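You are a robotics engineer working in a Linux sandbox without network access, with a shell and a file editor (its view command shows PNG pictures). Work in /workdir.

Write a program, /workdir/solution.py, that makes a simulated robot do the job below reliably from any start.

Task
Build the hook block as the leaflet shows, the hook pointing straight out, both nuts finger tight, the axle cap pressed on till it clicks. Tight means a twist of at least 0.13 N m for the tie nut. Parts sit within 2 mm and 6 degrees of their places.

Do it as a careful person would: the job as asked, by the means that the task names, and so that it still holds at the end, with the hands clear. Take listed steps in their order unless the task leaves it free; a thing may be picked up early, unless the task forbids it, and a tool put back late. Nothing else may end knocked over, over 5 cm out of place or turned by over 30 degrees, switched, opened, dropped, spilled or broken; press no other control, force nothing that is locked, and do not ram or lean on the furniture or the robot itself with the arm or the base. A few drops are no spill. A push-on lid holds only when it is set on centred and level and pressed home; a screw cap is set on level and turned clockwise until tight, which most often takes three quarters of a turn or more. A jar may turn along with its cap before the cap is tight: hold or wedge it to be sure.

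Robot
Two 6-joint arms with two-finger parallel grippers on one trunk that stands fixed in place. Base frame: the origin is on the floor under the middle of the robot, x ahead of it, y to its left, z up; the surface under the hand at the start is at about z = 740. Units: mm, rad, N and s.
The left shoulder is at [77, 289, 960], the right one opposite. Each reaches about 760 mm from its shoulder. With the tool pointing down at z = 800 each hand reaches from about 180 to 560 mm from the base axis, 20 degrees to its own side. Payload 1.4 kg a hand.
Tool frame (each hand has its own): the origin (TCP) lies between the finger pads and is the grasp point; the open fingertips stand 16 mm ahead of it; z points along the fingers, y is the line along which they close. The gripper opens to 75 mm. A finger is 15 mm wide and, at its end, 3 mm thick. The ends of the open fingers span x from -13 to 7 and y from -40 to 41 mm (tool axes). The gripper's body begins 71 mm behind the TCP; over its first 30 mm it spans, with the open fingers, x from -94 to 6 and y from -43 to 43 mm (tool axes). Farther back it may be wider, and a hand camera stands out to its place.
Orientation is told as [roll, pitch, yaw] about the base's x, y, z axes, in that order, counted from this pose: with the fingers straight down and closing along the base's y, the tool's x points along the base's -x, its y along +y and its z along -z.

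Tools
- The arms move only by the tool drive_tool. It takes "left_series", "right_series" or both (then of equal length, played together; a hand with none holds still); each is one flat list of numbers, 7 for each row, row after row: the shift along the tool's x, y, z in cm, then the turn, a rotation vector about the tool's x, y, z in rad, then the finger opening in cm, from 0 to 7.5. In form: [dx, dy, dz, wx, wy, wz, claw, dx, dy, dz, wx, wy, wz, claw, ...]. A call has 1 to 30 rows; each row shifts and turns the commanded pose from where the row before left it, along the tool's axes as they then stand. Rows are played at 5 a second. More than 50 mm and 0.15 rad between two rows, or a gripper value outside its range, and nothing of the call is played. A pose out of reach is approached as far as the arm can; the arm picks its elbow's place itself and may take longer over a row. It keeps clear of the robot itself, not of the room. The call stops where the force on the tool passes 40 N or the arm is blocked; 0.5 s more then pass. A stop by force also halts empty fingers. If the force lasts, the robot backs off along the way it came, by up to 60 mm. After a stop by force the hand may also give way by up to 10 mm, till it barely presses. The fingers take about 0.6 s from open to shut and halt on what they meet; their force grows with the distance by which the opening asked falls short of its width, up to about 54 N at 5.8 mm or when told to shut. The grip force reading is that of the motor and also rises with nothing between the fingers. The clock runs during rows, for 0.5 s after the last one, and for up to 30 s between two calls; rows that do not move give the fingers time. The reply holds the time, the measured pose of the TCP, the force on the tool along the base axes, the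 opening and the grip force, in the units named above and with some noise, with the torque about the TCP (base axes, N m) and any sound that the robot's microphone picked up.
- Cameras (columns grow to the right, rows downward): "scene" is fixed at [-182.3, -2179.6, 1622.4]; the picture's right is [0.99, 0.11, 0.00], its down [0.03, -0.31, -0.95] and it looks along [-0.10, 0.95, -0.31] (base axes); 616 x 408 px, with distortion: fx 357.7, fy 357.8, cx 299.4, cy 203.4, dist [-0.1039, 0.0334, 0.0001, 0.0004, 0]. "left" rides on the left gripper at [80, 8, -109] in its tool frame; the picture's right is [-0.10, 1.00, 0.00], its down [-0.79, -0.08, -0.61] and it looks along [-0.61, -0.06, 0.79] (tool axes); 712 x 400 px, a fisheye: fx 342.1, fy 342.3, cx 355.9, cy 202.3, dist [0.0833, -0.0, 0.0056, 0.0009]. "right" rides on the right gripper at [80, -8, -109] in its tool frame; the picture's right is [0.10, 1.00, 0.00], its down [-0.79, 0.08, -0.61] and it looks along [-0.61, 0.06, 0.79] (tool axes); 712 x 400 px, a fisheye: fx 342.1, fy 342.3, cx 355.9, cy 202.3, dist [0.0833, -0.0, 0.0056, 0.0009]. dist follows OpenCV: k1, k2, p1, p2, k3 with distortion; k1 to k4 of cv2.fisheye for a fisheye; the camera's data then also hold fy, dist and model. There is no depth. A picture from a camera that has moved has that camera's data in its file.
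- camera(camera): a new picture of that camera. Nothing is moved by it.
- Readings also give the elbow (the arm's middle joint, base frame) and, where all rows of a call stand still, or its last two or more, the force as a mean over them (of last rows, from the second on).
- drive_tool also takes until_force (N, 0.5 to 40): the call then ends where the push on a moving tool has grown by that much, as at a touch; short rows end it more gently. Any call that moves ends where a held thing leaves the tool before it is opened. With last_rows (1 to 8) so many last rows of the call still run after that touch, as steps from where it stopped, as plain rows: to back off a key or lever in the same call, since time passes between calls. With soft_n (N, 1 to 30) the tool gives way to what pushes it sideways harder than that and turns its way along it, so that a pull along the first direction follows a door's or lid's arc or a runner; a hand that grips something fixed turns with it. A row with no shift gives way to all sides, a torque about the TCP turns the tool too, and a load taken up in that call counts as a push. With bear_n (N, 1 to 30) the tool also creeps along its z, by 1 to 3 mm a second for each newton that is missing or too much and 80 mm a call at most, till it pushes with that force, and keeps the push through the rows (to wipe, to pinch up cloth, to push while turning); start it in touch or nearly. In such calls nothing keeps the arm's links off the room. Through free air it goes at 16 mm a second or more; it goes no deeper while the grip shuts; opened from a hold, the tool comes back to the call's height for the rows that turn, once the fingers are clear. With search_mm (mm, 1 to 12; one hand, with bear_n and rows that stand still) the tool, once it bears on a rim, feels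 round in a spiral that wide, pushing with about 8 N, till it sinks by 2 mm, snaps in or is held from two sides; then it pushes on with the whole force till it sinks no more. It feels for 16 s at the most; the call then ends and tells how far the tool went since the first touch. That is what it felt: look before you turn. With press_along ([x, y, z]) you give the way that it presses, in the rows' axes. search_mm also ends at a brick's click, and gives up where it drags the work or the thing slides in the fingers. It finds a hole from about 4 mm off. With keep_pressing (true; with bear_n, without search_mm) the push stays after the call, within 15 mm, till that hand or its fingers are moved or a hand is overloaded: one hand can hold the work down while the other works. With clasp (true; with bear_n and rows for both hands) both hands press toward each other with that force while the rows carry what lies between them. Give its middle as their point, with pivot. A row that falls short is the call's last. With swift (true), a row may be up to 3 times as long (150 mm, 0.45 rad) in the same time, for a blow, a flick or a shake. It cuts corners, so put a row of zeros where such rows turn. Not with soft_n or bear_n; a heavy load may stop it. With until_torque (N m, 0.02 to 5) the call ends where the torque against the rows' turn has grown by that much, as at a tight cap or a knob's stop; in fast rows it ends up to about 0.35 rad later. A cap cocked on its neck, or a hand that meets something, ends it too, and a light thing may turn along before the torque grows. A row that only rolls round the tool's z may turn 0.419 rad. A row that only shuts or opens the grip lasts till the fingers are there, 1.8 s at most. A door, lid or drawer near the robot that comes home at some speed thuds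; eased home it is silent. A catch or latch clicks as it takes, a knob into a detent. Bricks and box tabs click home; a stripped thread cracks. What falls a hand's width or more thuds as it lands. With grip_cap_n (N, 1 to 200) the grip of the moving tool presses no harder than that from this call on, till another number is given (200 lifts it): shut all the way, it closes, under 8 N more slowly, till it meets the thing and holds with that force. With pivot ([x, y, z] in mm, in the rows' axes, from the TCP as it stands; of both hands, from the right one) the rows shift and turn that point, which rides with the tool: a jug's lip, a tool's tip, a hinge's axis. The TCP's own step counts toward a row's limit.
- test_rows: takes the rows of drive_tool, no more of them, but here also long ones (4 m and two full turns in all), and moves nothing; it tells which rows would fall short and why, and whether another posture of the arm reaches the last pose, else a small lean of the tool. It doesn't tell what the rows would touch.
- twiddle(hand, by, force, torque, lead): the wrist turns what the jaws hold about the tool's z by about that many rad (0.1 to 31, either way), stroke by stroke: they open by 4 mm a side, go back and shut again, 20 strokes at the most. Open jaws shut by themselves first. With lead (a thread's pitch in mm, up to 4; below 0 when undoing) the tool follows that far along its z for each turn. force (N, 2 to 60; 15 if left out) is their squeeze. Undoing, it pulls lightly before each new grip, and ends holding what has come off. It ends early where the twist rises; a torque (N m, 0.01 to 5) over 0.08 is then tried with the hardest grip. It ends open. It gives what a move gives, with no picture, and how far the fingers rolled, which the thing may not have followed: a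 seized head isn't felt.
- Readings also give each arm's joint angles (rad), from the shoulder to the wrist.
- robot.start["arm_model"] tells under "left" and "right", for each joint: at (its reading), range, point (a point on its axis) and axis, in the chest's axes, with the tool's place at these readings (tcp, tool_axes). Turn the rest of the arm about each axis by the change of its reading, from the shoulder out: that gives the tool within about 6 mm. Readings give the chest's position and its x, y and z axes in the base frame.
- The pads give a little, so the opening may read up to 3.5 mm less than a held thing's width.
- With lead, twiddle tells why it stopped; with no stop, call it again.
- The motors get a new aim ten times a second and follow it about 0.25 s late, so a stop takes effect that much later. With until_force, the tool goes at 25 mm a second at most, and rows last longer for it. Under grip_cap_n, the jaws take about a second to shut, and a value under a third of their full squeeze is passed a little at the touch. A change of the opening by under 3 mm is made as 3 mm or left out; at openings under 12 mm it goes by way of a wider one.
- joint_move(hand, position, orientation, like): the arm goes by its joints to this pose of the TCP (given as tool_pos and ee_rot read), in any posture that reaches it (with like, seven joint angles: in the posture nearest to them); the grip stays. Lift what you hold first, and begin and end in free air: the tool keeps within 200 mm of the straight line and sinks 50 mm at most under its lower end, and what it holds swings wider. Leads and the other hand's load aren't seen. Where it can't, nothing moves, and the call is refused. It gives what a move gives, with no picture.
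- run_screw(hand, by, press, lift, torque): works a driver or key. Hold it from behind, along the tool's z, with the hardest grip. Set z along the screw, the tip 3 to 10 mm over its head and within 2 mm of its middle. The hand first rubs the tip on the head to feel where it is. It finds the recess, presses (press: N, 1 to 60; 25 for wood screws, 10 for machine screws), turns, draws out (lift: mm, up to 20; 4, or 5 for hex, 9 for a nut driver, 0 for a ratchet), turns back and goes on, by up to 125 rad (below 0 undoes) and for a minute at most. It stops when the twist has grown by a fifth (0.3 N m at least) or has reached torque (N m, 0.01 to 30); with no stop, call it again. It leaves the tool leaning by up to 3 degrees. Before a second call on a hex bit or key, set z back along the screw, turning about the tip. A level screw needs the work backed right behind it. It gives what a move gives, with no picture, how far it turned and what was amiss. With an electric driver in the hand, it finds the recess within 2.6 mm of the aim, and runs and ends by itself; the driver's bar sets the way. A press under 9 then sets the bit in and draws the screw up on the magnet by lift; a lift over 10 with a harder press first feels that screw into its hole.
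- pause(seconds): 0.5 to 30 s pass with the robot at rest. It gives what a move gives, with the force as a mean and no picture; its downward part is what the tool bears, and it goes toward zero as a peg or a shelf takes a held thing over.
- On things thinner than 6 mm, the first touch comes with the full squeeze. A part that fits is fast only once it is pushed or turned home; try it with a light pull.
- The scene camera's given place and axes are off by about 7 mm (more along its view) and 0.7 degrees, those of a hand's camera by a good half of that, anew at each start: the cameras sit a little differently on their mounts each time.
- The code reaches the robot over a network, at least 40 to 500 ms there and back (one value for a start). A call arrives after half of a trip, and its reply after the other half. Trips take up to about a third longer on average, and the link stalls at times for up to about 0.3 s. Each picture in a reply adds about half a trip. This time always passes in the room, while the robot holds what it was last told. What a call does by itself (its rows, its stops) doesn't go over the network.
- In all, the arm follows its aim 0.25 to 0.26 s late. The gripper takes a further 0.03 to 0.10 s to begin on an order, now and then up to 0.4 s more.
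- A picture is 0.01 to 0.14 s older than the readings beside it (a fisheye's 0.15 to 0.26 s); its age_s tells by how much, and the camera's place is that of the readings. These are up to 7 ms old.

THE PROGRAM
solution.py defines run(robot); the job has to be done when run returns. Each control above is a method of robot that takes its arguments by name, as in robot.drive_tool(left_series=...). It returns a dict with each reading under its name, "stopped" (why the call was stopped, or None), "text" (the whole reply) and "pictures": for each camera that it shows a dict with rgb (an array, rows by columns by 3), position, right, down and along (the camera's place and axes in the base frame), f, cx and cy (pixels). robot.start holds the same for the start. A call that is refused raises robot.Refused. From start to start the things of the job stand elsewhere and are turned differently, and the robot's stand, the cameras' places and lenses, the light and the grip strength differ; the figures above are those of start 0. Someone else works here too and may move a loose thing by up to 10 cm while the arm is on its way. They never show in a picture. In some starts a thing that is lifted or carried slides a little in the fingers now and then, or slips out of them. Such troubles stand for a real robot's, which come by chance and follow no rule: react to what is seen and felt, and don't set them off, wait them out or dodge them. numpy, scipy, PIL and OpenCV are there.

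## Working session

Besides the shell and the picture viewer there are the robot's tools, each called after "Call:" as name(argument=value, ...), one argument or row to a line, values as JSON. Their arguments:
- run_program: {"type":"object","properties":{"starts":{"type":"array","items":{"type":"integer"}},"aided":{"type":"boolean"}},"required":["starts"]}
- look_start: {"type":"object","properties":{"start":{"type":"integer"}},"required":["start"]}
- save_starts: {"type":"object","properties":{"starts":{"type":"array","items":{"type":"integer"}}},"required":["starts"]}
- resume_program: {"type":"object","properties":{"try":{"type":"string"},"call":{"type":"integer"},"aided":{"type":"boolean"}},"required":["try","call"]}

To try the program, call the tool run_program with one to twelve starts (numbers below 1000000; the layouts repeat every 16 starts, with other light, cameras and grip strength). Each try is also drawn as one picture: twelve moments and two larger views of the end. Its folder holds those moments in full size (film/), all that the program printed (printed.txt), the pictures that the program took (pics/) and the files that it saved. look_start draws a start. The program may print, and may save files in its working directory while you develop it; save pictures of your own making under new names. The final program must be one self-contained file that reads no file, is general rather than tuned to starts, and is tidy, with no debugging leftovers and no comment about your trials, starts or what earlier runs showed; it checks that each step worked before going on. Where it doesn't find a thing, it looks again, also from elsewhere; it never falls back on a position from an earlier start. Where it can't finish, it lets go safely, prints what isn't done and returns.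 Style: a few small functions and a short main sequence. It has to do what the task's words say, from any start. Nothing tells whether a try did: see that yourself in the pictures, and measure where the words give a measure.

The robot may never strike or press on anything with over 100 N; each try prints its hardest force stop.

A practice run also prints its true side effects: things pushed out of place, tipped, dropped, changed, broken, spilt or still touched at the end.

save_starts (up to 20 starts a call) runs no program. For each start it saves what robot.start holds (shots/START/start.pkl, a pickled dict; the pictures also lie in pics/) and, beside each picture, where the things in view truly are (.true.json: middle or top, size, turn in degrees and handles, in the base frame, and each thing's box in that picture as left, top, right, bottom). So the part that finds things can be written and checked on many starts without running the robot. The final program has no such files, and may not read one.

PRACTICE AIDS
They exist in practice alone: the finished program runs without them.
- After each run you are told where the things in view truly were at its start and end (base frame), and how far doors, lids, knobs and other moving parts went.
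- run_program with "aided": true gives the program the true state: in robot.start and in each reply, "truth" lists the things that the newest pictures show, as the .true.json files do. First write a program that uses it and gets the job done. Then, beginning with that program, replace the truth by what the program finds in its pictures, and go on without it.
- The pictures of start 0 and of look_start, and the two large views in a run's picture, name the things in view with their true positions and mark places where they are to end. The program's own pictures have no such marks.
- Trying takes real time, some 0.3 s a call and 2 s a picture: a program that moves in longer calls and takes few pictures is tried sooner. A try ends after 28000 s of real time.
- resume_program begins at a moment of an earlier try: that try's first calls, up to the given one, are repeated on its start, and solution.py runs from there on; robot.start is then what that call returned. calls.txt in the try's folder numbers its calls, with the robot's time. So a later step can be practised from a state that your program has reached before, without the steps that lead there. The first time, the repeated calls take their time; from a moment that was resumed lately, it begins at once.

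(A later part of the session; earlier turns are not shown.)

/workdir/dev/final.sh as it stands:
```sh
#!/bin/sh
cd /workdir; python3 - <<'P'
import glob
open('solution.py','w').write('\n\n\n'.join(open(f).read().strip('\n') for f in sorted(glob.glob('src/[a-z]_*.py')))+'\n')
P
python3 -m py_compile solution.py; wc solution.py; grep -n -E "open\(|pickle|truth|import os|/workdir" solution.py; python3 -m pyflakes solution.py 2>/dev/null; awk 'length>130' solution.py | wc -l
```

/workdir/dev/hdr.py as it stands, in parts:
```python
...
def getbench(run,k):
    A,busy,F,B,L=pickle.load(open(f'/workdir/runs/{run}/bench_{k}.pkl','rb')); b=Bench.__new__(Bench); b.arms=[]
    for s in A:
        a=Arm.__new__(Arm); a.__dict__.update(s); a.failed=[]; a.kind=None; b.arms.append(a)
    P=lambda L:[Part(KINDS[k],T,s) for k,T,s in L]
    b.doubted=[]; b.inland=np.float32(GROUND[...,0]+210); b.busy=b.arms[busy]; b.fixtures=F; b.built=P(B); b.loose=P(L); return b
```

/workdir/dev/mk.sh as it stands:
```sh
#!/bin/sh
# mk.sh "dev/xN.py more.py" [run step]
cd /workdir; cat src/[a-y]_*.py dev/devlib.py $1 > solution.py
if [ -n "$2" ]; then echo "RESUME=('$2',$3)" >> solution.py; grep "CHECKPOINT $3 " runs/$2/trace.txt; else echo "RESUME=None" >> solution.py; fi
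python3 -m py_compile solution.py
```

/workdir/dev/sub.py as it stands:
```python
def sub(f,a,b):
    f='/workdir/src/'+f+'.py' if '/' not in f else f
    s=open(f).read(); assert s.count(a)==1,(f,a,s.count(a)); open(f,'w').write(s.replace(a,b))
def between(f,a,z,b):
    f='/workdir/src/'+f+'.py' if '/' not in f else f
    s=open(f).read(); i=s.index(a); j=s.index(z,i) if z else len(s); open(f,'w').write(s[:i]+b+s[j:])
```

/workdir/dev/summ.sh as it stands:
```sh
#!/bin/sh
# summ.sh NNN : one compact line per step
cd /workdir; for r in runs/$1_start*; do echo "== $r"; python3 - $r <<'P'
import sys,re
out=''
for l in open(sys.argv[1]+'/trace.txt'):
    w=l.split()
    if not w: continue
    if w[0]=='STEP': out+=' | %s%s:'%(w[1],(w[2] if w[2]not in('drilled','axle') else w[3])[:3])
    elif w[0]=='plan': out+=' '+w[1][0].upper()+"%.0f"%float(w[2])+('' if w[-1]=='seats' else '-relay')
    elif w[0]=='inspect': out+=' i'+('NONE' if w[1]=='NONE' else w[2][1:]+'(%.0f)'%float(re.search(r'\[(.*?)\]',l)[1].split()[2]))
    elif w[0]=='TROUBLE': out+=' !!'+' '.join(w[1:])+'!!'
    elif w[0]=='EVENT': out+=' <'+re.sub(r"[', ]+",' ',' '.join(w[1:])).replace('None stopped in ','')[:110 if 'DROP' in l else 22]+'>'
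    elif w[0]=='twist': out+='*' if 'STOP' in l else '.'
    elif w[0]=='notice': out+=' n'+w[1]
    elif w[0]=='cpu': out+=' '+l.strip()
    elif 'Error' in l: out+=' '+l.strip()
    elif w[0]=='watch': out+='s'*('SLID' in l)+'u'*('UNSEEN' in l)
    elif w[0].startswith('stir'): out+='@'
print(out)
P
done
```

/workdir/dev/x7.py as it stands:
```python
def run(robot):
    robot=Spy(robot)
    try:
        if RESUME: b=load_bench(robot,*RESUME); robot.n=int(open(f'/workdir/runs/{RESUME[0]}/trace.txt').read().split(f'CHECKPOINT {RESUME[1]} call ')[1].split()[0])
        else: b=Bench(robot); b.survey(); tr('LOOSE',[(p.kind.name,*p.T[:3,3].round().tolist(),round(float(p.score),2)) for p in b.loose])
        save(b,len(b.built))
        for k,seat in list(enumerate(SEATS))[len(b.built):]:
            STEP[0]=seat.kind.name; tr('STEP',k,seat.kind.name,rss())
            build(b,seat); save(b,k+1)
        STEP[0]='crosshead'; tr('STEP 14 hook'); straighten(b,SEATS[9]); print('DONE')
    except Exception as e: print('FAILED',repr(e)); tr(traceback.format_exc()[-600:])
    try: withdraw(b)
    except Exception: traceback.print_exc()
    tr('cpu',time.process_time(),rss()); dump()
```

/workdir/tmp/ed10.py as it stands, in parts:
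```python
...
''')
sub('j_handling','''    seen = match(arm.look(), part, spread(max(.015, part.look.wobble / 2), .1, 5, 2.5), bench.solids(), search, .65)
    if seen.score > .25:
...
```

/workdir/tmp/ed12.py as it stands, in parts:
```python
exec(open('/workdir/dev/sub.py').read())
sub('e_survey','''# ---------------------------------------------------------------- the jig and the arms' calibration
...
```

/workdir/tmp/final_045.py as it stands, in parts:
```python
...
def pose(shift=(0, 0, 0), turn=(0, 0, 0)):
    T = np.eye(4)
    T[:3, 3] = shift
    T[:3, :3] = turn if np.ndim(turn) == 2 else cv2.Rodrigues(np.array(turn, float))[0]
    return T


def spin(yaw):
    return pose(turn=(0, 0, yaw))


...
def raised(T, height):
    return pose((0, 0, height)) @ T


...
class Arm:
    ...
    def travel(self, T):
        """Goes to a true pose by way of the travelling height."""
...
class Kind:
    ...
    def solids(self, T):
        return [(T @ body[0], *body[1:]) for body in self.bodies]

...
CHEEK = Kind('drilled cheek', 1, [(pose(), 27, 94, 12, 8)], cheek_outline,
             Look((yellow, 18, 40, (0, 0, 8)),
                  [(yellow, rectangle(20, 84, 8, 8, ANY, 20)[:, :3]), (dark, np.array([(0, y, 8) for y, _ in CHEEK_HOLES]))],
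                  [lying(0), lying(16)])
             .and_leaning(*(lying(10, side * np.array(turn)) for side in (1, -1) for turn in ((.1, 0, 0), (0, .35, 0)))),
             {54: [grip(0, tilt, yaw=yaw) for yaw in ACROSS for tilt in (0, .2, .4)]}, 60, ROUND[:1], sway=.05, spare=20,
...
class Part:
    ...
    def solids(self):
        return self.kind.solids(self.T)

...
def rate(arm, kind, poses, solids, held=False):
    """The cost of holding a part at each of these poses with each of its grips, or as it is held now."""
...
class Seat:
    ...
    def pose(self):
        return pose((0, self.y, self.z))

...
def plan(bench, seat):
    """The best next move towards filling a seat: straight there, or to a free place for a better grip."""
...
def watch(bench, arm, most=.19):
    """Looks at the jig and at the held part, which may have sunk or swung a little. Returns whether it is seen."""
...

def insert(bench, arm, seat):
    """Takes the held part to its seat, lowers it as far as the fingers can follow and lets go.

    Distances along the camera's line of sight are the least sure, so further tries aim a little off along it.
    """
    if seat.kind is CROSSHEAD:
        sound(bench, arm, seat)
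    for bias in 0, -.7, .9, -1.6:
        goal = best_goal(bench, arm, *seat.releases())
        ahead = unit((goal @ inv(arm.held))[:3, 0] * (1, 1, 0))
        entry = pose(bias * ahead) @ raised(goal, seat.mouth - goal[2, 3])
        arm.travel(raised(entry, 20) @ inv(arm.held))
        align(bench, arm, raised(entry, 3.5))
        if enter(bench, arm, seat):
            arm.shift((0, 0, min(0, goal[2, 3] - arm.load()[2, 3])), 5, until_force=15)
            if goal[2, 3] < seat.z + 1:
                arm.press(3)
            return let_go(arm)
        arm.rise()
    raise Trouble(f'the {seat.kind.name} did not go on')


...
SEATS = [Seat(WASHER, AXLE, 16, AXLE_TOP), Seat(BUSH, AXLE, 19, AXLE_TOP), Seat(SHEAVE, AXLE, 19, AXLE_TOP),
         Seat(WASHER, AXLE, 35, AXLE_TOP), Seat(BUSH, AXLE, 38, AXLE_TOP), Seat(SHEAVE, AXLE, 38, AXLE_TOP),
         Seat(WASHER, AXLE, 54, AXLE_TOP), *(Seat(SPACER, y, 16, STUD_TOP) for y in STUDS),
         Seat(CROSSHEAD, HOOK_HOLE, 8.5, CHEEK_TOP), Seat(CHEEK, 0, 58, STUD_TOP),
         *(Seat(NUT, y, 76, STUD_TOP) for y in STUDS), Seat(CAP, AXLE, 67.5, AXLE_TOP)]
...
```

View /workdir/tmp/a.png

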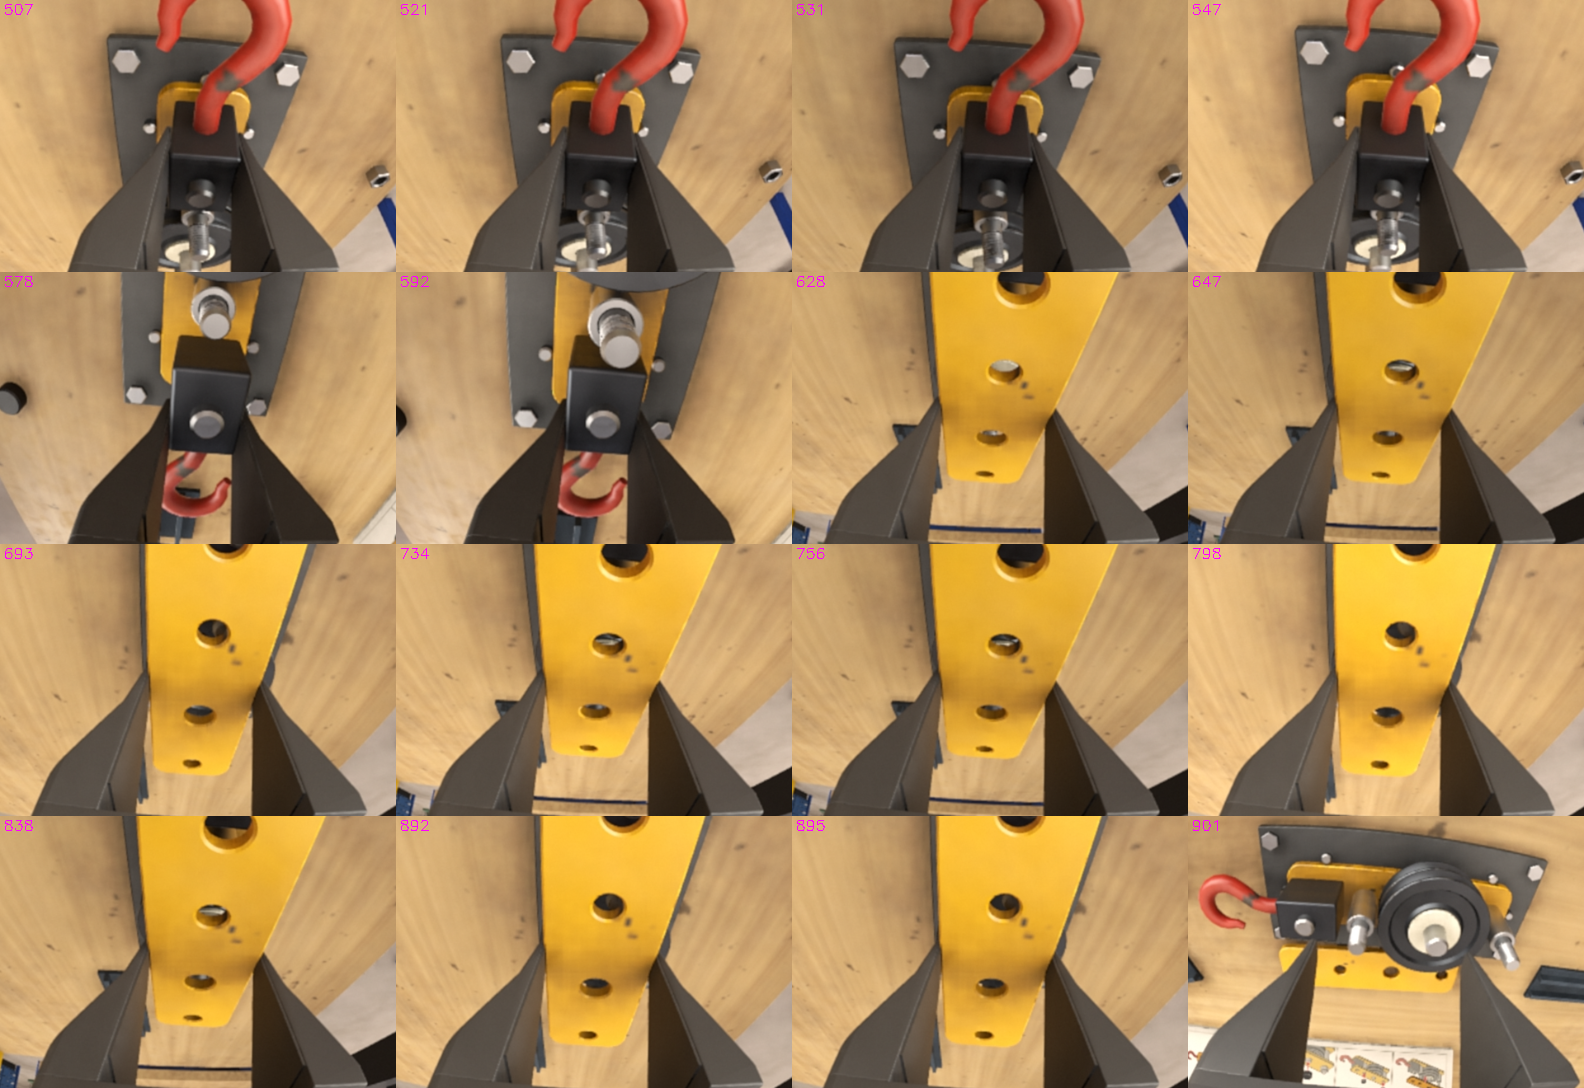

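View /workdir/tmp/b.png

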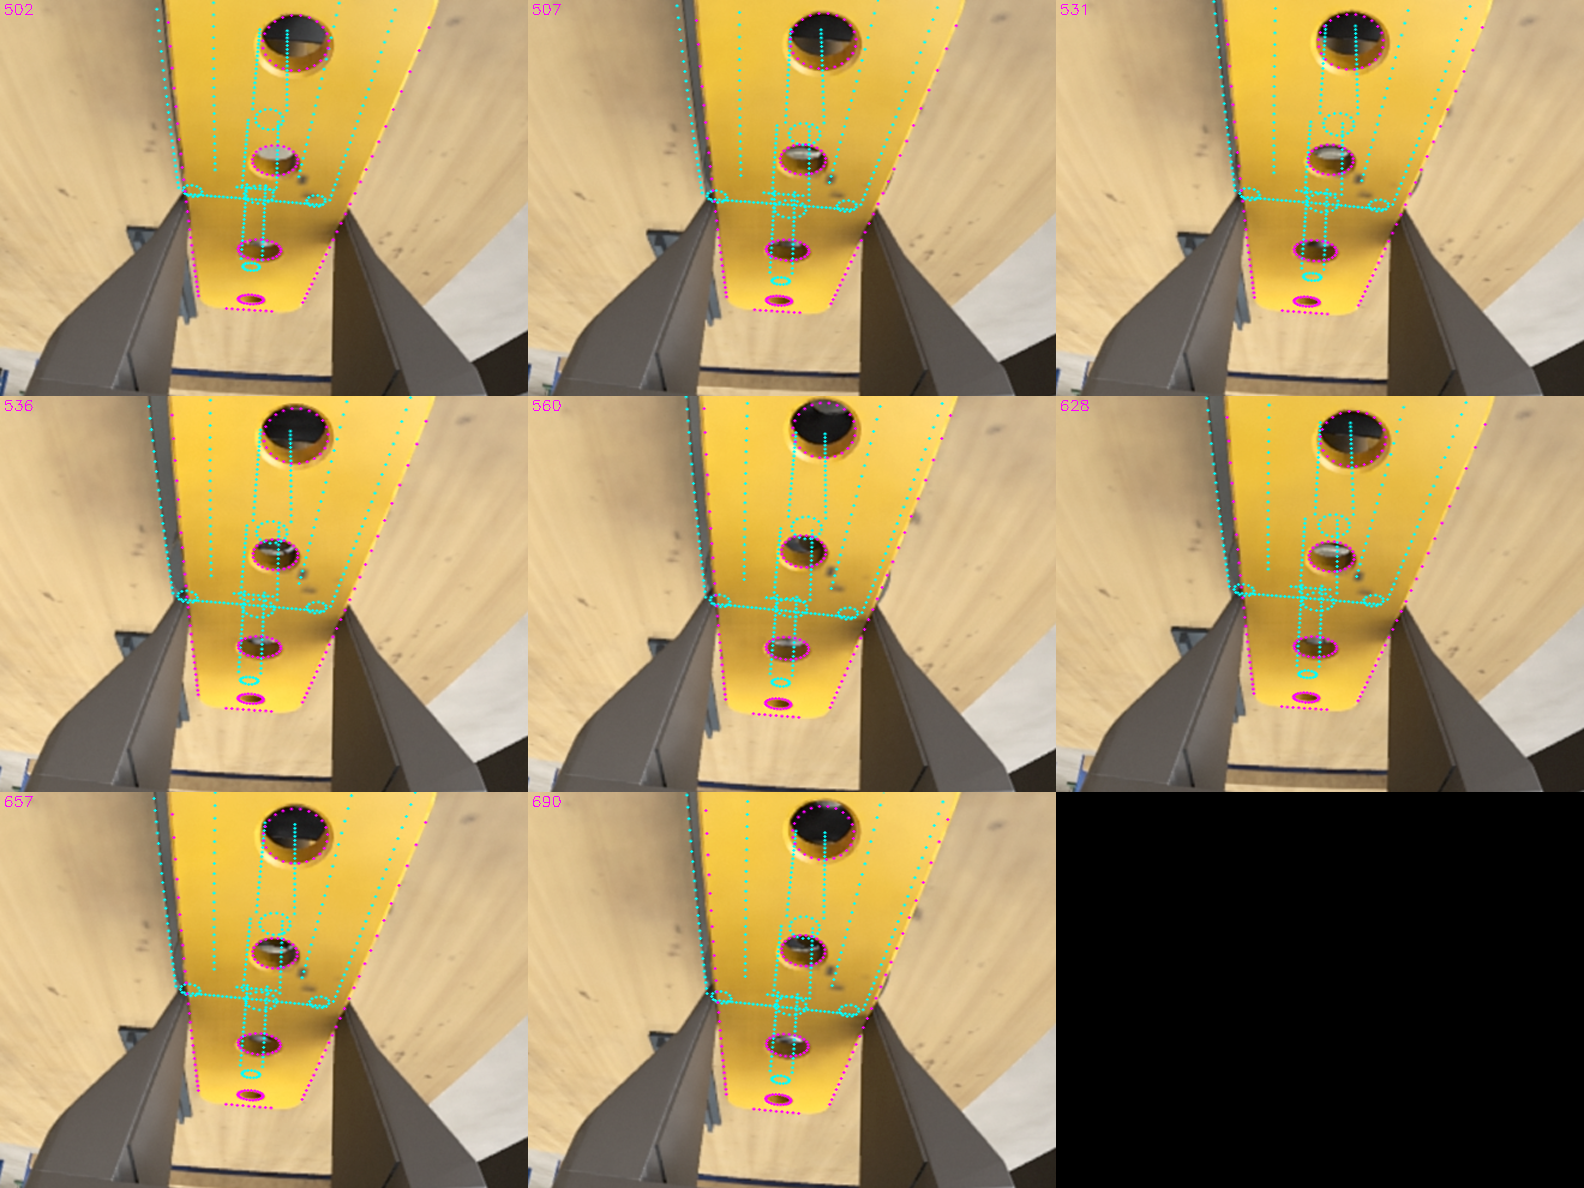

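```bash
cd /workdir; cp -r src tmp/src_final045
cat > tmp/ed13.py <<'E'
exec(open('/workdir/dev/sub.py').read())
sub('j_handling','''def insert(bench, arm, seat):''','''def peek(bench, arm, above):
    """The cheek's weight bends the arm, and over its seat it hides the jig: calibrates afresh on either side of that."""
    arm.doubt = arm.doubt + arm.DOUBT / 100
    sides = np.array([pose((x, 0, 0)) @ above for x in (-50, 50)])
    for side in sides[np.isfinite(rate(arm, CHEEK, sides, bench.solids(), held=True)[:, 0])]:
        arm.travel(side @ inv(arm.held))
        watch(bench, arm)


def insert(bench, arm, seat):''')
sub('j_handling','''        arm.travel(raised(entry, 20) @ inv(arm.held))
        align''','''        if seat.kind is CHEEK:
            peek(bench, arm, raised(entry, 15))
        arm.travel(raised(entry, 20) @ inv(arm.held))
        align''')
E
python3 tmp/ed13.py; cat dev/notight.py; cat > tmp/d11.py <<'E'
exec(open('/workdir/dev/hdr.py').read())
for r in '043_start77','043_start67','043_start71','043_start74':
  b=getbench(r,10)
  c=[p for p in b.loose if p.kind is CHEEK][0]; out=[]
  for x,y,yaw in (88,-21,.05),(-88,-21,0),(95,20,.3),(110,0,0),(-110,0,0),(130,0,0):
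    c.T=pose((x,y,0))@spin(yaw); b.loose=[p for p in b.loose if p is c or norm(p.T[:2,3]-(x,y))>110]
    m=plan(b,SEATS[10]); out.append('%d:%s%.0f g%d%s'%(x,m.arm.side[0],m.cost,m.grip,'' if m.seats else 'R'))
  print(r,*out)
E
time python3 tmp/d11.py
```

```text
def tighten(bench,nut): pass
043_start77 88:rinf g0 -88:r19 g14R 95:l25 g13R 110:l33 g9R -110:r6 g2 130:rinf g0
043_start67 88:rinf g0 -88:r18 g14R 95:rinf g0 110:rinf g0 -110:r6 g2 130:rinf g0
043_start71 88:r19 g12R -88:r18 g14R 95:l18 g13R 110:r11 g2 -110:r5 g1 130:r21 g7R
043_start74 88:r16 g10R -88:r18 g14R 95:r15 g12R 110:r3 g1 -110:l7 g4 130:r3 g1
real	1m13.262s
user	1m8.667s
sys	0m4.665s
```

```bash
cd /workdir; sh dev/mk.sh "dev/x7.py dev/notight.py"
```

```text
(no output)
```

Call:
run_program(
  starts=[125,77,141,157,173,147,145,149,140,142],
  aided=true,
)

```text
start 125: the program ran to its end; ended at 1739 s after 809 calls; force stops 0; side effects: none; picture: runs/047_start125/film.png
truly, at the start (base frame, mm): sheave washer middle [553.0, 406.0, 741.0], turned 179.0 degrees; sheave bush middle [498.0, 373.0, 748.0], turned -154.0 degrees; rope sheave middle [393.0, 155.0, 748.0], turned -91.0 degrees; sheave washer middle [368.0, 158.0, 757.0], turned -130.0 degrees; sheave bush middle [419.0, 390.0, 748.0], turned 128.0 degrees; rope sheave middle [322.0, 333.0, 748.0], turned 57.0 degrees; sheave washer middle [584.0, -154.0, 741.0], turned 121.0 degrees; spacer tube middle [565.0, 53.0, 761.0], turned 105.0 degrees; spacer tube middle [358.0, 14.0, 761.0], turned 157.0 degrees; crosshead with hook middle [412.0, -426.0, 759.0], turned 98.0 degrees; drilled cheek middle [590.0, -336.0, 760.0], turned -74.0 degrees; tie nut middle [335.0, -465.0, 746.0], turned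 -70.0 degrees; tie nut middle [294.0, -47.0, 746.0], turned -77.0 degrees; axle cap middle [310.0, -152.0, 746.0], turned 104.0 degrees; studded cheek middle [465.0, -29.0, 786.0], turned -90.0 degrees; hook rest middle [450.0, -290.0, 748.0], turned -90.0 degrees
truly, at the end (base frame, mm): rope sheave middle [465.0, -5.0, 767.0], turned -122.0 degrees; rope sheave middle [465.0, -5.0, 786.0], turned -142.0 degrees; spacer tube middle [465.0, 49.0, 777.0], turned 60.0 degrees; spacer tube middle [465.0, -59.0, 777.0], turned -13.0 degrees; crosshead with hook middle [464.0, -138.0, 777.0], turned -89.0 degrees; drilled cheek middle [465.0, -29.0, 802.0], turned -90.0 degrees; tie nut middle [465.0, -59.0, 822.0], turned 90.0 degrees; tie nut middle [465.0, 49.0, 822.0], turned 150.0 degrees; axle cap middle [465.0, -5.0, 813.0], turned 132.0 degrees; hook rest middle [450.0, -290.0, 748.0], turned -90.0 degrees; cheek rest middle [590.0, -336.0, 748.0], turned -74.0 degrees
DONE

start 77: the program ran to its end; ended at 1787 s after 883 calls; force stops 0; side effects: none; picture: runs/047_start77/film.png
truly, at the start (base frame, mm): sheave washer middle [553.0, 406.0, 741.0], turned 179.0 degrees; sheave bush middle [498.0, 373.0, 748.0], turned -154.0 degrees; rope sheave middle [393.0, 155.0, 748.0], turned -91.0 degrees; sheave washer middle [368.0, 158.0, 757.0], turned -130.0 degrees; sheave bush middle [419.0, 390.0, 748.0], turned 128.0 degrees; rope sheave middle [322.0, 333.0, 748.0], turned 57.0 degrees; sheave washer middle [584.0, -154.0, 741.0], turned 121.0 degrees; spacer tube middle [565.0, 53.0, 761.0], turned 105.0 degrees; spacer tube middle [358.0, 14.0, 761.0], turned 157.0 degrees; crosshead with hook middle [412.0,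 -426.0, 759.0], turned 98.0 degrees; drilled cheek middle [590.0, -336.0, 760.0], turned -74.0 degrees; tie nut middle [335.0, -465.0, 746.0], turned -70.0 degrees; tie nut middle [294.0, -47.0, 746.0], turned -77.0 degrees; axle cap middle [310.0, -152.0, 746.0], turned 104.0 degrees; studded cheek middle [465.0, -29.0, 786.0], turned -90.0 degrees; hook rest middle [450.0, -290.0, 748.0], turned -90.0 degrees
truly, at the end (base frame, mm): rope sheave middle [466.0, -5.0, 767.0], turned -121.0 degrees; rope sheave middle [466.0, -5.0, 786.0], turned -138.0 degrees; spacer tube middle [465.0, 50.0, 777.0], turned 60.0 degrees; spacer tube middle [465.0, -58.0, 777.0], turned 142.0 degrees; crosshead with hook middle [464.0, -137.0, 777.0], turned -90.0 degrees; drilled cheek middle [465.0, -29.0, 802.0], turned -90.0 degrees; tie nut middle [465.0, -59.0, 822.0], turned 90.0 degrees; tie nut middle [465.0, 49.0, 822.0], turned -30.0 degrees; axle cap middle [465.0, -5.0, 813.0], turned 124.0 degrees; hook rest middle [450.0, -290.0, 748.0], turned -90.0 degrees; cheek rest middle [590.0, -336.0, 748.0], turned -74.0 degrees
DONE

start 141: the program ran to its end; ended at 1942 s after 1035 calls; force stops 0; side effects: none; picture: runs/047_start141/film.png
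truly, at the start (base frame, mm): sheave washer middle [553.0, 406.0, 741.0], turned 179.0 degrees; sheave bush middle [498.0, 373.0, 748.0], turned -154.0 degrees; rope sheave middle [393.0, 155.0, 748.0], turned -91.0 degrees; sheave washer middle [368.0, 158.0, 757.0], turned -130.0 degrees; sheave bush middle [419.0, 390.0, 748.0], turned 128.0 degrees; rope sheave middle [322.0, 333.0, 748.0], turned 57.0 degrees; sheave washer middle [584.0, -154.0, 741.0], turned 121.0 degrees; spacer tube middle [358.0, 14.0, 761.0], turned 157.0 degrees; crosshead with hook middle [412.0, -426.0, 759.0], turned 98.0 degrees; drilled cheek middle [590.0, -336.0, 760.0], turned -74.0 degrees; tie nut middle [335.0, -465.0, 746.0], turned -70.0 degrees; tie nut middle [294.0, -47.0, 746.0], turned -77.0 degrees; axle cap middle [310.0, -152.0, 746.0], turned 104.0 degrees; studded cheek middle [465.0, -29.0, 786.0], turned -90.0 degrees; hook rest middle [450.0, -290.0, 748.0], turned -90.0 degrees; long washer rest middle [550.0, 240.0, 748.0], turned -90.0 degrees
truly, at the end (base frame, mm): rope sheave middle [465.0, -5.0, 786.0], turned -125.0 degrees; rope sheave middle [465.0, -5.0, 767.0], turned -139.0 degrees; spacer tube middle [465.0, 49.0, 777.0], turned 60.0 degrees; spacer tube middle [466.0, -59.0, 777.0], turned -23.0 degrees; crosshead with hook middle [464.0, -138.0, 777.0], turned -90.0 degrees; drilled cheek middle [465.0, -29.0, 802.0], turned -90.0 degrees; tie nut middle [465.0, -59.0, 822.0], turned -30.0 degrees; tie nut middle [466.0, 49.0, 822.0], turned 150.0 degrees; axle cap middle [465.0, -5.0, 813.0], turned 130.0 degrees; hook rest middle [450.0, -290.0, 748.0], turned -90.0 degrees; cheek rest middle [590.0, -336.0, 748.0], turned -74.0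 degrees
DONE

start 157: the program ran to its end; ended at 1710 s after 882 calls; force stops 0; side effects: none; picture: runs/047_start157/film.png
truly, at the start (base frame, mm): sheave washer middle [553.0, 406.0, 741.0], turned 179.0 degrees; sheave bush middle [498.0, 373.0, 748.0], turned -154.0 degrees; rope sheave middle [393.0, 155.0, 748.0], turned -91.0 degrees; sheave washer middle [368.0, 158.0, 757.0], turned -130.0 degrees; sheave bush middle [419.0, 390.0, 748.0], turned 128.0 degrees; rope sheave middle [322.0, 333.0, 748.0], turned 57.0 degrees; sheave washer middle [584.0, -154.0, 741.0], turned 121.0 degrees; spacer tube middle [565.0, 53.0, 761.0], turned 105.0 degrees; spacer tube middle [358.0, 14.0, 761.0], turned 157.0 degrees; crosshead with hook middle [412.0, -426.0, 759.0], turned 98.0 degrees; drilled cheek middle [590.0, -336.0, 760.0], turned -74.0 degrees; tie nut middle [335.0, -465.0, 746.0], turned -70.0 degrees; tie nut middle [294.0, -47.0, 746.0], turned -77.0 degrees; axle cap middle [310.0, -152.0, 746.0], turned 104.0 degrees; studded cheek middle [465.0, -29.0, 786.0], turned -90.0 degrees; hook rest middle [450.0, -290.0, 748.0], turned -90.0 degrees
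truly, at the end (base frame, mm): rope sheave middle [465.0, -5.0, 767.0], turned -85.0 degrees; rope sheave middle [465.0, -5.0, 786.0], turned 172.0 degrees; spacer tube middle [465.0, 49.0, 777.0], turned 54.0 degrees; spacer tube middle [465.0, -59.0, 777.0], turned -23.0 degrees; crosshead with hook middle [464.0, -138.0, 777.0], turned -90.0 degrees; drilled cheek middle [465.0, -29.0, 802.0], turned -90.0 degrees; tie nut middle [465.0, -59.0, 822.0], turned 92.0 degrees; tie nut middle [465.0, 49.0, 822.0], turned -30.0 degrees; axle cap middle [465.0, -5.0, 813.0], turned 134.0 degrees; hook rest middle [450.0, -290.0, 748.0], turned -90.0 degrees; cheek rest middle [590.0, -336.0, 748.0], turned -74.0 degrees
DONE

start 173: the program ran to its end; ended at 1955 s after 935 calls; force stops 0; side effects: none; picture: runs/047_start173/film.png
truly, at the start (base frame, mm): sheave washer middle [553.0, 406.0, 741.0], turned 179.0 degrees; sheave bush middle [498.0, 373.0, 748.0], turned -154.0 degrees; rope sheave middle [393.0, 155.0, 748.0], turned -91.0 degrees; sheave washer middle [368.0, 158.0, 757.0], turned -130.0 degrees; sheave bush middle [419.0, 390.0, 748.0], turned 128.0 degrees; rope sheave middle [322.0, 333.0, 748.0], turned 57.0 degrees; sheave washer middle [584.0, -154.0, 741.0], turned 121.0 degrees; spacer tube middle [565.0, 53.0, 761.0], turned 105.0 degrees; spacer tube middle [358.0, 14.0, 761.0], turned 157.0 degrees; crosshead with hook middle [412.0, -426.0, 759.0], turned 98.0 degrees; drilled cheek middle [590.0, -336.0, 760.0], turned -74.0 degrees; tie nut middle [335.0, -465.0, 746.0], turned -70.0 degrees; tie nut middle [294.0, -47.0, 746.0], turned -77.0 degrees; axle cap middle [310.0, -152.0, 746.0], turned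 104.0 degrees; studded cheek middle [465.0, -29.0, 786.0], turned -90.0 degrees; hook rest middle [450.0, -290.0, 748.0], turned -90.0 degrees
truly, at the end (base frame, mm): rope sheave middle [465.0, -5.0, 767.0], turned -137.0 degrees; rope sheave middle [465.0, -5.0, 786.0], turned -138.0 degrees; spacer tube middle [465.0, 49.0, 777.0], turned 60.0 degrees; spacer tube middle [465.0, -59.0, 777.0], turned 140.0 degrees; crosshead with hook middle [464.0, -138.0, 777.0], turned -89.0 degrees; drilled cheek middle [465.0, -29.0, 802.0], turned -90.0 degrees; tie nut middle [465.0, -59.0, 822.0], turned 91.0 degrees; tie nut middle [465.0, 49.0, 822.0], turned -30.0 degrees; axle cap middle [465.0, -5.0, 813.0], turned 138.0 degrees; hook rest middle [450.0, -290.0, 748.0], turned -90.0 degrees; cheek rest middle [590.0, -336.0, 748.0], turned -74.0 degrees
DONE

start 147: the program ran to its end; ended at 1185 s after 625 calls; force stops 0; side effects: none; picture: runs/047_start147/film.png
truly, at the start (base frame, mm): sheave washer middle [375.0, 250.0, 741.0], turned 113.0 degrees; sheave bush middle [413.0, -143.0, 748.0], turned 0.0 degrees; rope sheave middle [444.0, 117.0, 748.0], turned 72.0 degrees; sheave washer middle [432.0, 229.0, 741.0], turned 125.0 degrees; sheave bush middle [402.0, -24.0, 748.0], turned -58.0 degrees; rope sheave middle [470.0, 366.0, 748.0], turned -122.0 degrees; sheave washer middle [499.0, 129.0, 750.0], turned -2.0 degrees; spacer tube middle [624.0, -149.0, 761.0], turned -52.0 degrees; spacer tube middle [690.0, -96.0, 761.0], turned -98.0 degrees; crosshead with hook middle [398.0, -485.0, 759.0], turned 82.0 degrees; drilled cheek middle [634.0, -401.0, 760.0], turned -105.0 degrees; tie nut middle [597.0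, -228.0, 746.0], turned -108.0 degrees; tie nut middle [418.0, -207.0, 746.0], turned 70.0 degrees; axle cap middle [415.0, -354.0, 746.0], turned -51.0 degrees; hook rest middle [500.0, -340.0, 748.0], turned -90.0 degrees
truly, at the end (base frame, mm): rope sheave middle [515.0, -54.0, 767.0], turned 48.0 degrees; rope sheave middle [515.0, -55.0, 786.0], turned -132.0 degrees; sheave washer middle [515.0, -55.0, 795.0], turned 47.0 degrees; spacer tube middle [515.0, -109.0, 777.0], turned 22.0 degrees; spacer tube middle [515.0, -1.0, 777.0], turned -37.0 degrees; crosshead with hook middle [514.0, -188.0, 777.0], turned -90.0 degrees; drilled cheek middle [515.0, -78.0, 802.0], turned -90.0 degrees; tie nut middle [515.0, -1.0, 822.0], turned -30.0 degrees; tie nut middle [515.0, -109.0, 822.0], turned 90.0 degrees; axle cap middle [515.0, -55.0, 813.0], turned -51.0 degrees; hook rest middle [500.0, -340.0, 748.0], turned -90.0 degrees
DONE

start 145: the program ran to its end; ended at 1149 s after 559 calls; force stops 0; side effects: none; picture: runs/047_start145/film.png
truly, at the start (base frame, mm): sheave washer middle [255.0, 136.0, 741.0], turned -10.0 degrees; sheave bush middle [194.0, 50.0, 748.0], turned -8.0 degrees; rope sheave middle [553.0, 241.0, 748.0], turned 135.0 degrees; sheave washer middle [518.0, 375.0, 741.0], turned 115.0 degrees; sheave bush middle [499.0, 91.0, 748.0], turned -110.0 degrees; rope sheave middle [318.0, 276.0, 748.0], turned -62.0 degrees; sheave washer middle [420.0, 139.0, 753.0], turned 96.0 degrees; spacer tube middle [363.0, -197.0, 761.0], turned -89.0 degrees; spacer tube middle [471.0, 13.0, 761.0], turned 60.0 degrees; crosshead with hook middle [273.0, -302.0, 777.0], turned -66.0 degrees; drilled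 cheek middle [459.0, -293.0, 760.0], turned -109.0 degrees; tie nut middle [190.0, -401.0, 746.0], turned 155.0 degrees; tie nut middle [254.0, 82.0, 746.0], turned 3.0 degrees; axle cap middle [445.0, -129.0, 746.0], turned -114.0 degrees; studded cheek middle [365.0, -29.0, 786.0], turned -90.0 degrees; hook rest middle [261.0, -273.0, 748.0], turned -66.0 degrees
truly, at the end (base frame, mm): rope sheave middle [365.0, -6.0, 786.0], turned 102.0 degrees; rope sheave middle [366.0, -5.0, 767.0], turned -156.0 degrees; crosshead with hook middle [364.0, -138.0, 777.0], turned -90.0 degrees; drilled cheek middle [365.0, -29.0, 802.0], turned -90.0 degrees; tie nut middle [366.0, 49.0, 822.0], turned 90.0 degrees; tie nut middle [365.0, -59.0, 822.0], turned 30.0 degrees; axle cap middle [365.0, -5.0, 813.0], turned -5.0 degrees; hook rest middle [261.0, -273.0, 748.0], turned -66.0 degrees; long washer rest middle [428.0, 239.0, 748.0], turned -84.0 degrees; cheek rest middle [459.0, -293.0, 748.0], turned -109.0 degrees
DONE

start 149: the program ran to its end; ended at 1275 s after 584 calls; force stops 0; side effects: none; picture: runs/047_start149/film.png
truly, at the start (base frame, mm): sheave washer middle [502.0, -5.0, 741.0], turned -93.0 degrees; sheave bush middle [261.0, 136.0, 748.0], turned -123.0 degrees; rope sheave middle [391.0, 163.0, 748.0], turned 165.0 degrees; sheave washer middle [259.0, 138.0, 757.0], turned 98.0 degrees; sheave bush middle [295.0, 17.0, 748.0], turned 39.0 degrees; rope sheave middle [337.0, 365.0, 748.0], turned -4.0 degrees; sheave washer middle [566.0, 407.0, 741.0], turned 142.0 degrees; spacer tube middle [340.0, 79.0, 761.0], turned -168.0 degrees; spacer tube middle [284.0, -85.0, 761.0], turned 56.0 degrees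; crosshead with hook middle [547.0, -137.0, 760.0], turned 12.0 degrees; drilled cheek middle [519.0, -336.0, 760.0], turned -105.0 degrees; tie nut middle [585.0, -38.0, 746.0], turned -99.0 degrees; tie nut middle [463.0, -210.0, 746.0], turned -15.0 degrees; axle cap middle [239.0, -140.0, 746.0], turned 82.0 degrees; hook rest middle [400.0, -290.0, 748.0], turned -90.0 degrees; studded cheek middle [415.0, -29.0, 786.0], turned -90.0 degrees
truly, at the end (base frame, mm): rope sheave middle [415.0, -5.0, 786.0], turned 137.0 degrees; rope sheave middle [415.0, -5.0, 767.0], turned 165.0 degrees; spacer tube middle [415.0, -60.0, 777.0], turned 116.0 degrees; crosshead with hook middle [414.0, -138.0, 777.0], turned -90.0 degrees; drilled cheek middle [415.0, -29.0, 802.0], turned -90.0 degrees; tie nut middle [415.0, 48.0, 822.0], turned -150.0 degrees; tie nut middle [415.0, -60.0, 822.0], turned -30.0 degrees; axle cap middle [415.0, -6.0, 813.0], turned -170.0 degrees; hook rest middle [400.0, -290.0, 748.0], turned -90.0 degrees; long washer rest middle [499.0, 294.0, 748.0], turned -97.0 degrees; cheek rest middle [519.0, -336.0, 748.0], turned -105.0 degrees
DONE

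start 140: the program ran to its end; ended at 1339 s after 555 calls; force stops 0; side effects: none; picture: runs/047_start140/film.png
truly, at the start (base frame, mm): sheave washer middle [557.0, 95.0, 741.0], turned 170.0 degrees; sheave bush middle [289.0, -121.0, 748.0], turned -60.0 degrees; rope sheave middle [334.0, 153.0, 748.0], turned -140.0 degrees; sheave washer middle [485.0, -47.0, 746.0], turned -134.0 degrees; sheave bush middle [238.0, 293.0, 748.0], turned 102.0 degrees; rope sheave middle [342.0, 306.0, 748.0], turned -71.0 degrees; sheave washer middle [348.0, 55.0, 741.0], turned 166.0 degrees; spacer tube middle [262.0, -334.0, 761.0], turned -162.0 degrees; spacer tube middle [510.0, -104.0, 761.0], turned -149.0 degrees; crosshead with hook middle [402.0, -380.0, 764.0], turned -7.0 degrees; drilled cheek middle [559.0, -399.0, 760.0], turned -101.0 degrees; tie nut middle [263.0, -466.0, 746.0], turned -9.0 degrees; tie nut middle [279.0, -208.0, 746.0], turned 30.0 degrees; axle cap middle [616.0, -248.0, 746.0], turned -73.0 degrees; studded cheek middle [415.0, -79.0, 786.0], turned -90.0 degrees; hook rest middle [400.0, -340.0, 748.0], turned -90.0 degrees
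truly, at the end (base frame, mm): rope sheave middle [415.0, -55.0, 786.0], turned -89.0 degrees; sheave bush middle [415.0, -55.0, 786.0], turned -73.0 degrees; rope sheave middle [415.0, -55.0, 767.0], turned -77.0 degrees; sheave washer middle [415.0, -55.0, 795.0], turned -31.0 degrees; spacer tube middle [415.0, -1.0, 777.0], turned -43.0 degrees; spacer tube middle [415.0, -109.0, 777.0], turned 21.0 degrees; crosshead with hook middle [414.0, -188.0, 777.0], turned -90.0 degrees; drilled cheek middle [415.0, -79.0, 802.0], turned -90.0 degrees; tie nut middle [415.0, -109.0, 822.0], turned -90.0 degrees; tie nut middle [415.0, -1.0, 822.0], turned -90.0 degrees; axle cap middle [415.0, -55.0, 813.0], turned 2.0 degrees; hook rest middle [402.0, -340.0, 748.0], turned -88.0 degrees; cheek rest middle [559.0, -399.0, 748.0], turned -101.0 degrees; long washer rest middle [500.0, 190.0, 748.0], turned -90.0 degrees
DONE

start 142: the program ran to its end; ended at 1114 s after 595 calls; force stops 0; side effects: none; picture: runs/047_start142/film.png
truly, at the start (base frame, mm): sheave washer middle [365.0, 242.0, 757.0], turned 72.0 degrees; sheave bush middle [636.0, 106.0, 748.0], turned 165.0 degrees; rope sheave middle [598.0, -117.0, 748.0], turned -85.0 degrees; sheave washer middle [635.0, -23.0, 741.0], turned -88.0 degrees; sheave bush middle [363.0, -42.0, 748.0], turned 155.0 degrees; rope sheave middle [371.0, 257.0, 748.0], turned -60.0 degrees; sheave washer middle [452.0, 233.0, 741.0], turned -173.0 degrees; spacer tube middle [305.0, -377.0, 761.0], turned -120.0 degrees; spacer tube middle [289.0, -181.0, 761.0], turned 97.0 degrees; crosshead with hook middle [402.0, -256.0, 759.0], turned 166.0 degrees; drilled cheek middle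 [590.0, -310.0, 760.0], turned -95.0 degrees; tie nut middle [417.0, -430.0, 746.0], turned -41.0 degrees; tie nut middle [319.0, -89.0, 746.0], turned -112.0 degrees; axle cap middle [367.0, -129.0, 746.0], turned 100.0 degrees; studded cheek middle [465.0, -79.0, 786.0], turned -90.0 degrees; long washer rest middle [550.0, 190.0, 748.0], turned -90.0 degrees
truly, at the end (base frame, mm): sheave bush middle [465.0, -55.0, 786.0], turned 103.0 degrees; rope sheave middle [466.0, -55.0, 786.0], turned -73.0 degrees; sheave washer middle [465.0, -55.0, 795.0], turned -59.0 degrees; rope sheave middle [466.0, -55.0, 767.0], turned -47.0 degrees; sheave washer middle [465.0, -55.0, 776.0], turned -164.0 degrees; spacer tube middle [465.0, -109.0, 777.0], turned 42.0 degrees; spacer tube middle [466.0, -1.0, 777.0], turned -22.0 degrees; crosshead with hook middle [464.0, -188.0, 777.0], turned -90.0 degrees; drilled cheek middle [465.0, -79.0, 802.0], turned -90.0 degrees; tie nut middle [465.0, -109.0, 822.0], turned 151.0 degrees; tie nut middle [465.0, -1.0, 822.0], turned -150.0 degrees; axle cap middle [465.0, -55.0, 813.0], turned -80.0 degrees; hook rest middle [450.0, -340.0, 748.0], turned -90.0 degrees
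DONE
```

```bash
cd /workdir && ls && sh dev/summ.sh 047 | sed -E 's/ i\.[0-9]+\(-?[012]\)//g; s/ cpu.*//' | tr '|' '\n' | grep -E '==|DROP|!!|relay|@@' | head -100
```

```text
__pycache__
dev
pics
runs
shots
solution.py
src
start0
tmp
== runs/047_start125
 10che: R16-relay R6@@s@@s@@s@@ !!the drilled cheek did not go on!! R12@@s@@s@@s@@ !!the drilled cheek did not go on!! R15-relay <#611 row 14 (right han> !!the arm was stopped on its way!! iNONE n6 R16-relay L6s@ 
== runs/047_start140
 2she: L6 <#115 thud stopped in r> !!the arm was stopped on its way!! iNONE n6 L6s@@ 
 4bus: L8@@ 
== runs/047_start141
 0was: L6@@s@ 
 10che: R16-relay R6@@s@@s@@s@@ !!the drilled cheek did not go on!! R12@@s@@s@@s@@ !!the drilled cheek did not go on!! R14@@s@@s@@s@@ !!the drilled cheek did not go on!! R15-relay L6@ 
 11nut: R7@@s@@ssss@@s@s@s !!the nut did not go on!! R7 !!the nut is no longer in its place!! n6 L7@ 
== runs/047_start142
 10che: R14-relay R5@@s@ 
== runs/047_start145
 2she: L6 <#101 row 20 (left hand> !!the arm was stopped on its way!! iNONE n6 L6@ 
 4bus: R10@@ 
 12nut: R12@@ 
== runs/047_start147
 0was: L8 !!the washer is no longer in its place!! n6 L10@@ 
 2she: R8@@ 
 3was: L10@@ 
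 8spa: R15@@ 
 10che: R20-relay R6@@s@ 
== runs/047_start149
 9cro: R12-relay R3s@ 
 10che: R4@@ 
 12nut: R13@@@@ !!the nut did not go on!! L5@ 
== runs/047_start157
 10che: R16-relay R6@@s@@s@@s@@ !!the drilled cheek did not go on!! R12@@s@@s@@s@@ !!the drilled cheek did not go on!! R14@@s@@s@@s@@ !!the drilled cheek did not go on!! R15-relay L6@ 
 11nut: R6@@s@@ 
== runs/047_start173
 0was: L6@@s@ 
 4bus: L6@@ 
 10che: R16-relay R6@@s@@s@@s@@ !!the drilled cheek did not go on!! R11 !!the drilled cheek is no longer in its place!! n6 R15@@s@@s@@s@@ !!the drilled cheek did not go on!! R16@@s@@s@@s@@ !!the drilled cheek did not go on!! R16-relay L6@ 
== runs/047_start77
 0was: L6@@s@ 
 10che: R16-relay R6@@s@@s@@s@@ !!the drilled cheek did not go on!! R12@@s@@s@@s@@ !!the drilled cheek did not go on!! R15-relay L6@ 
```

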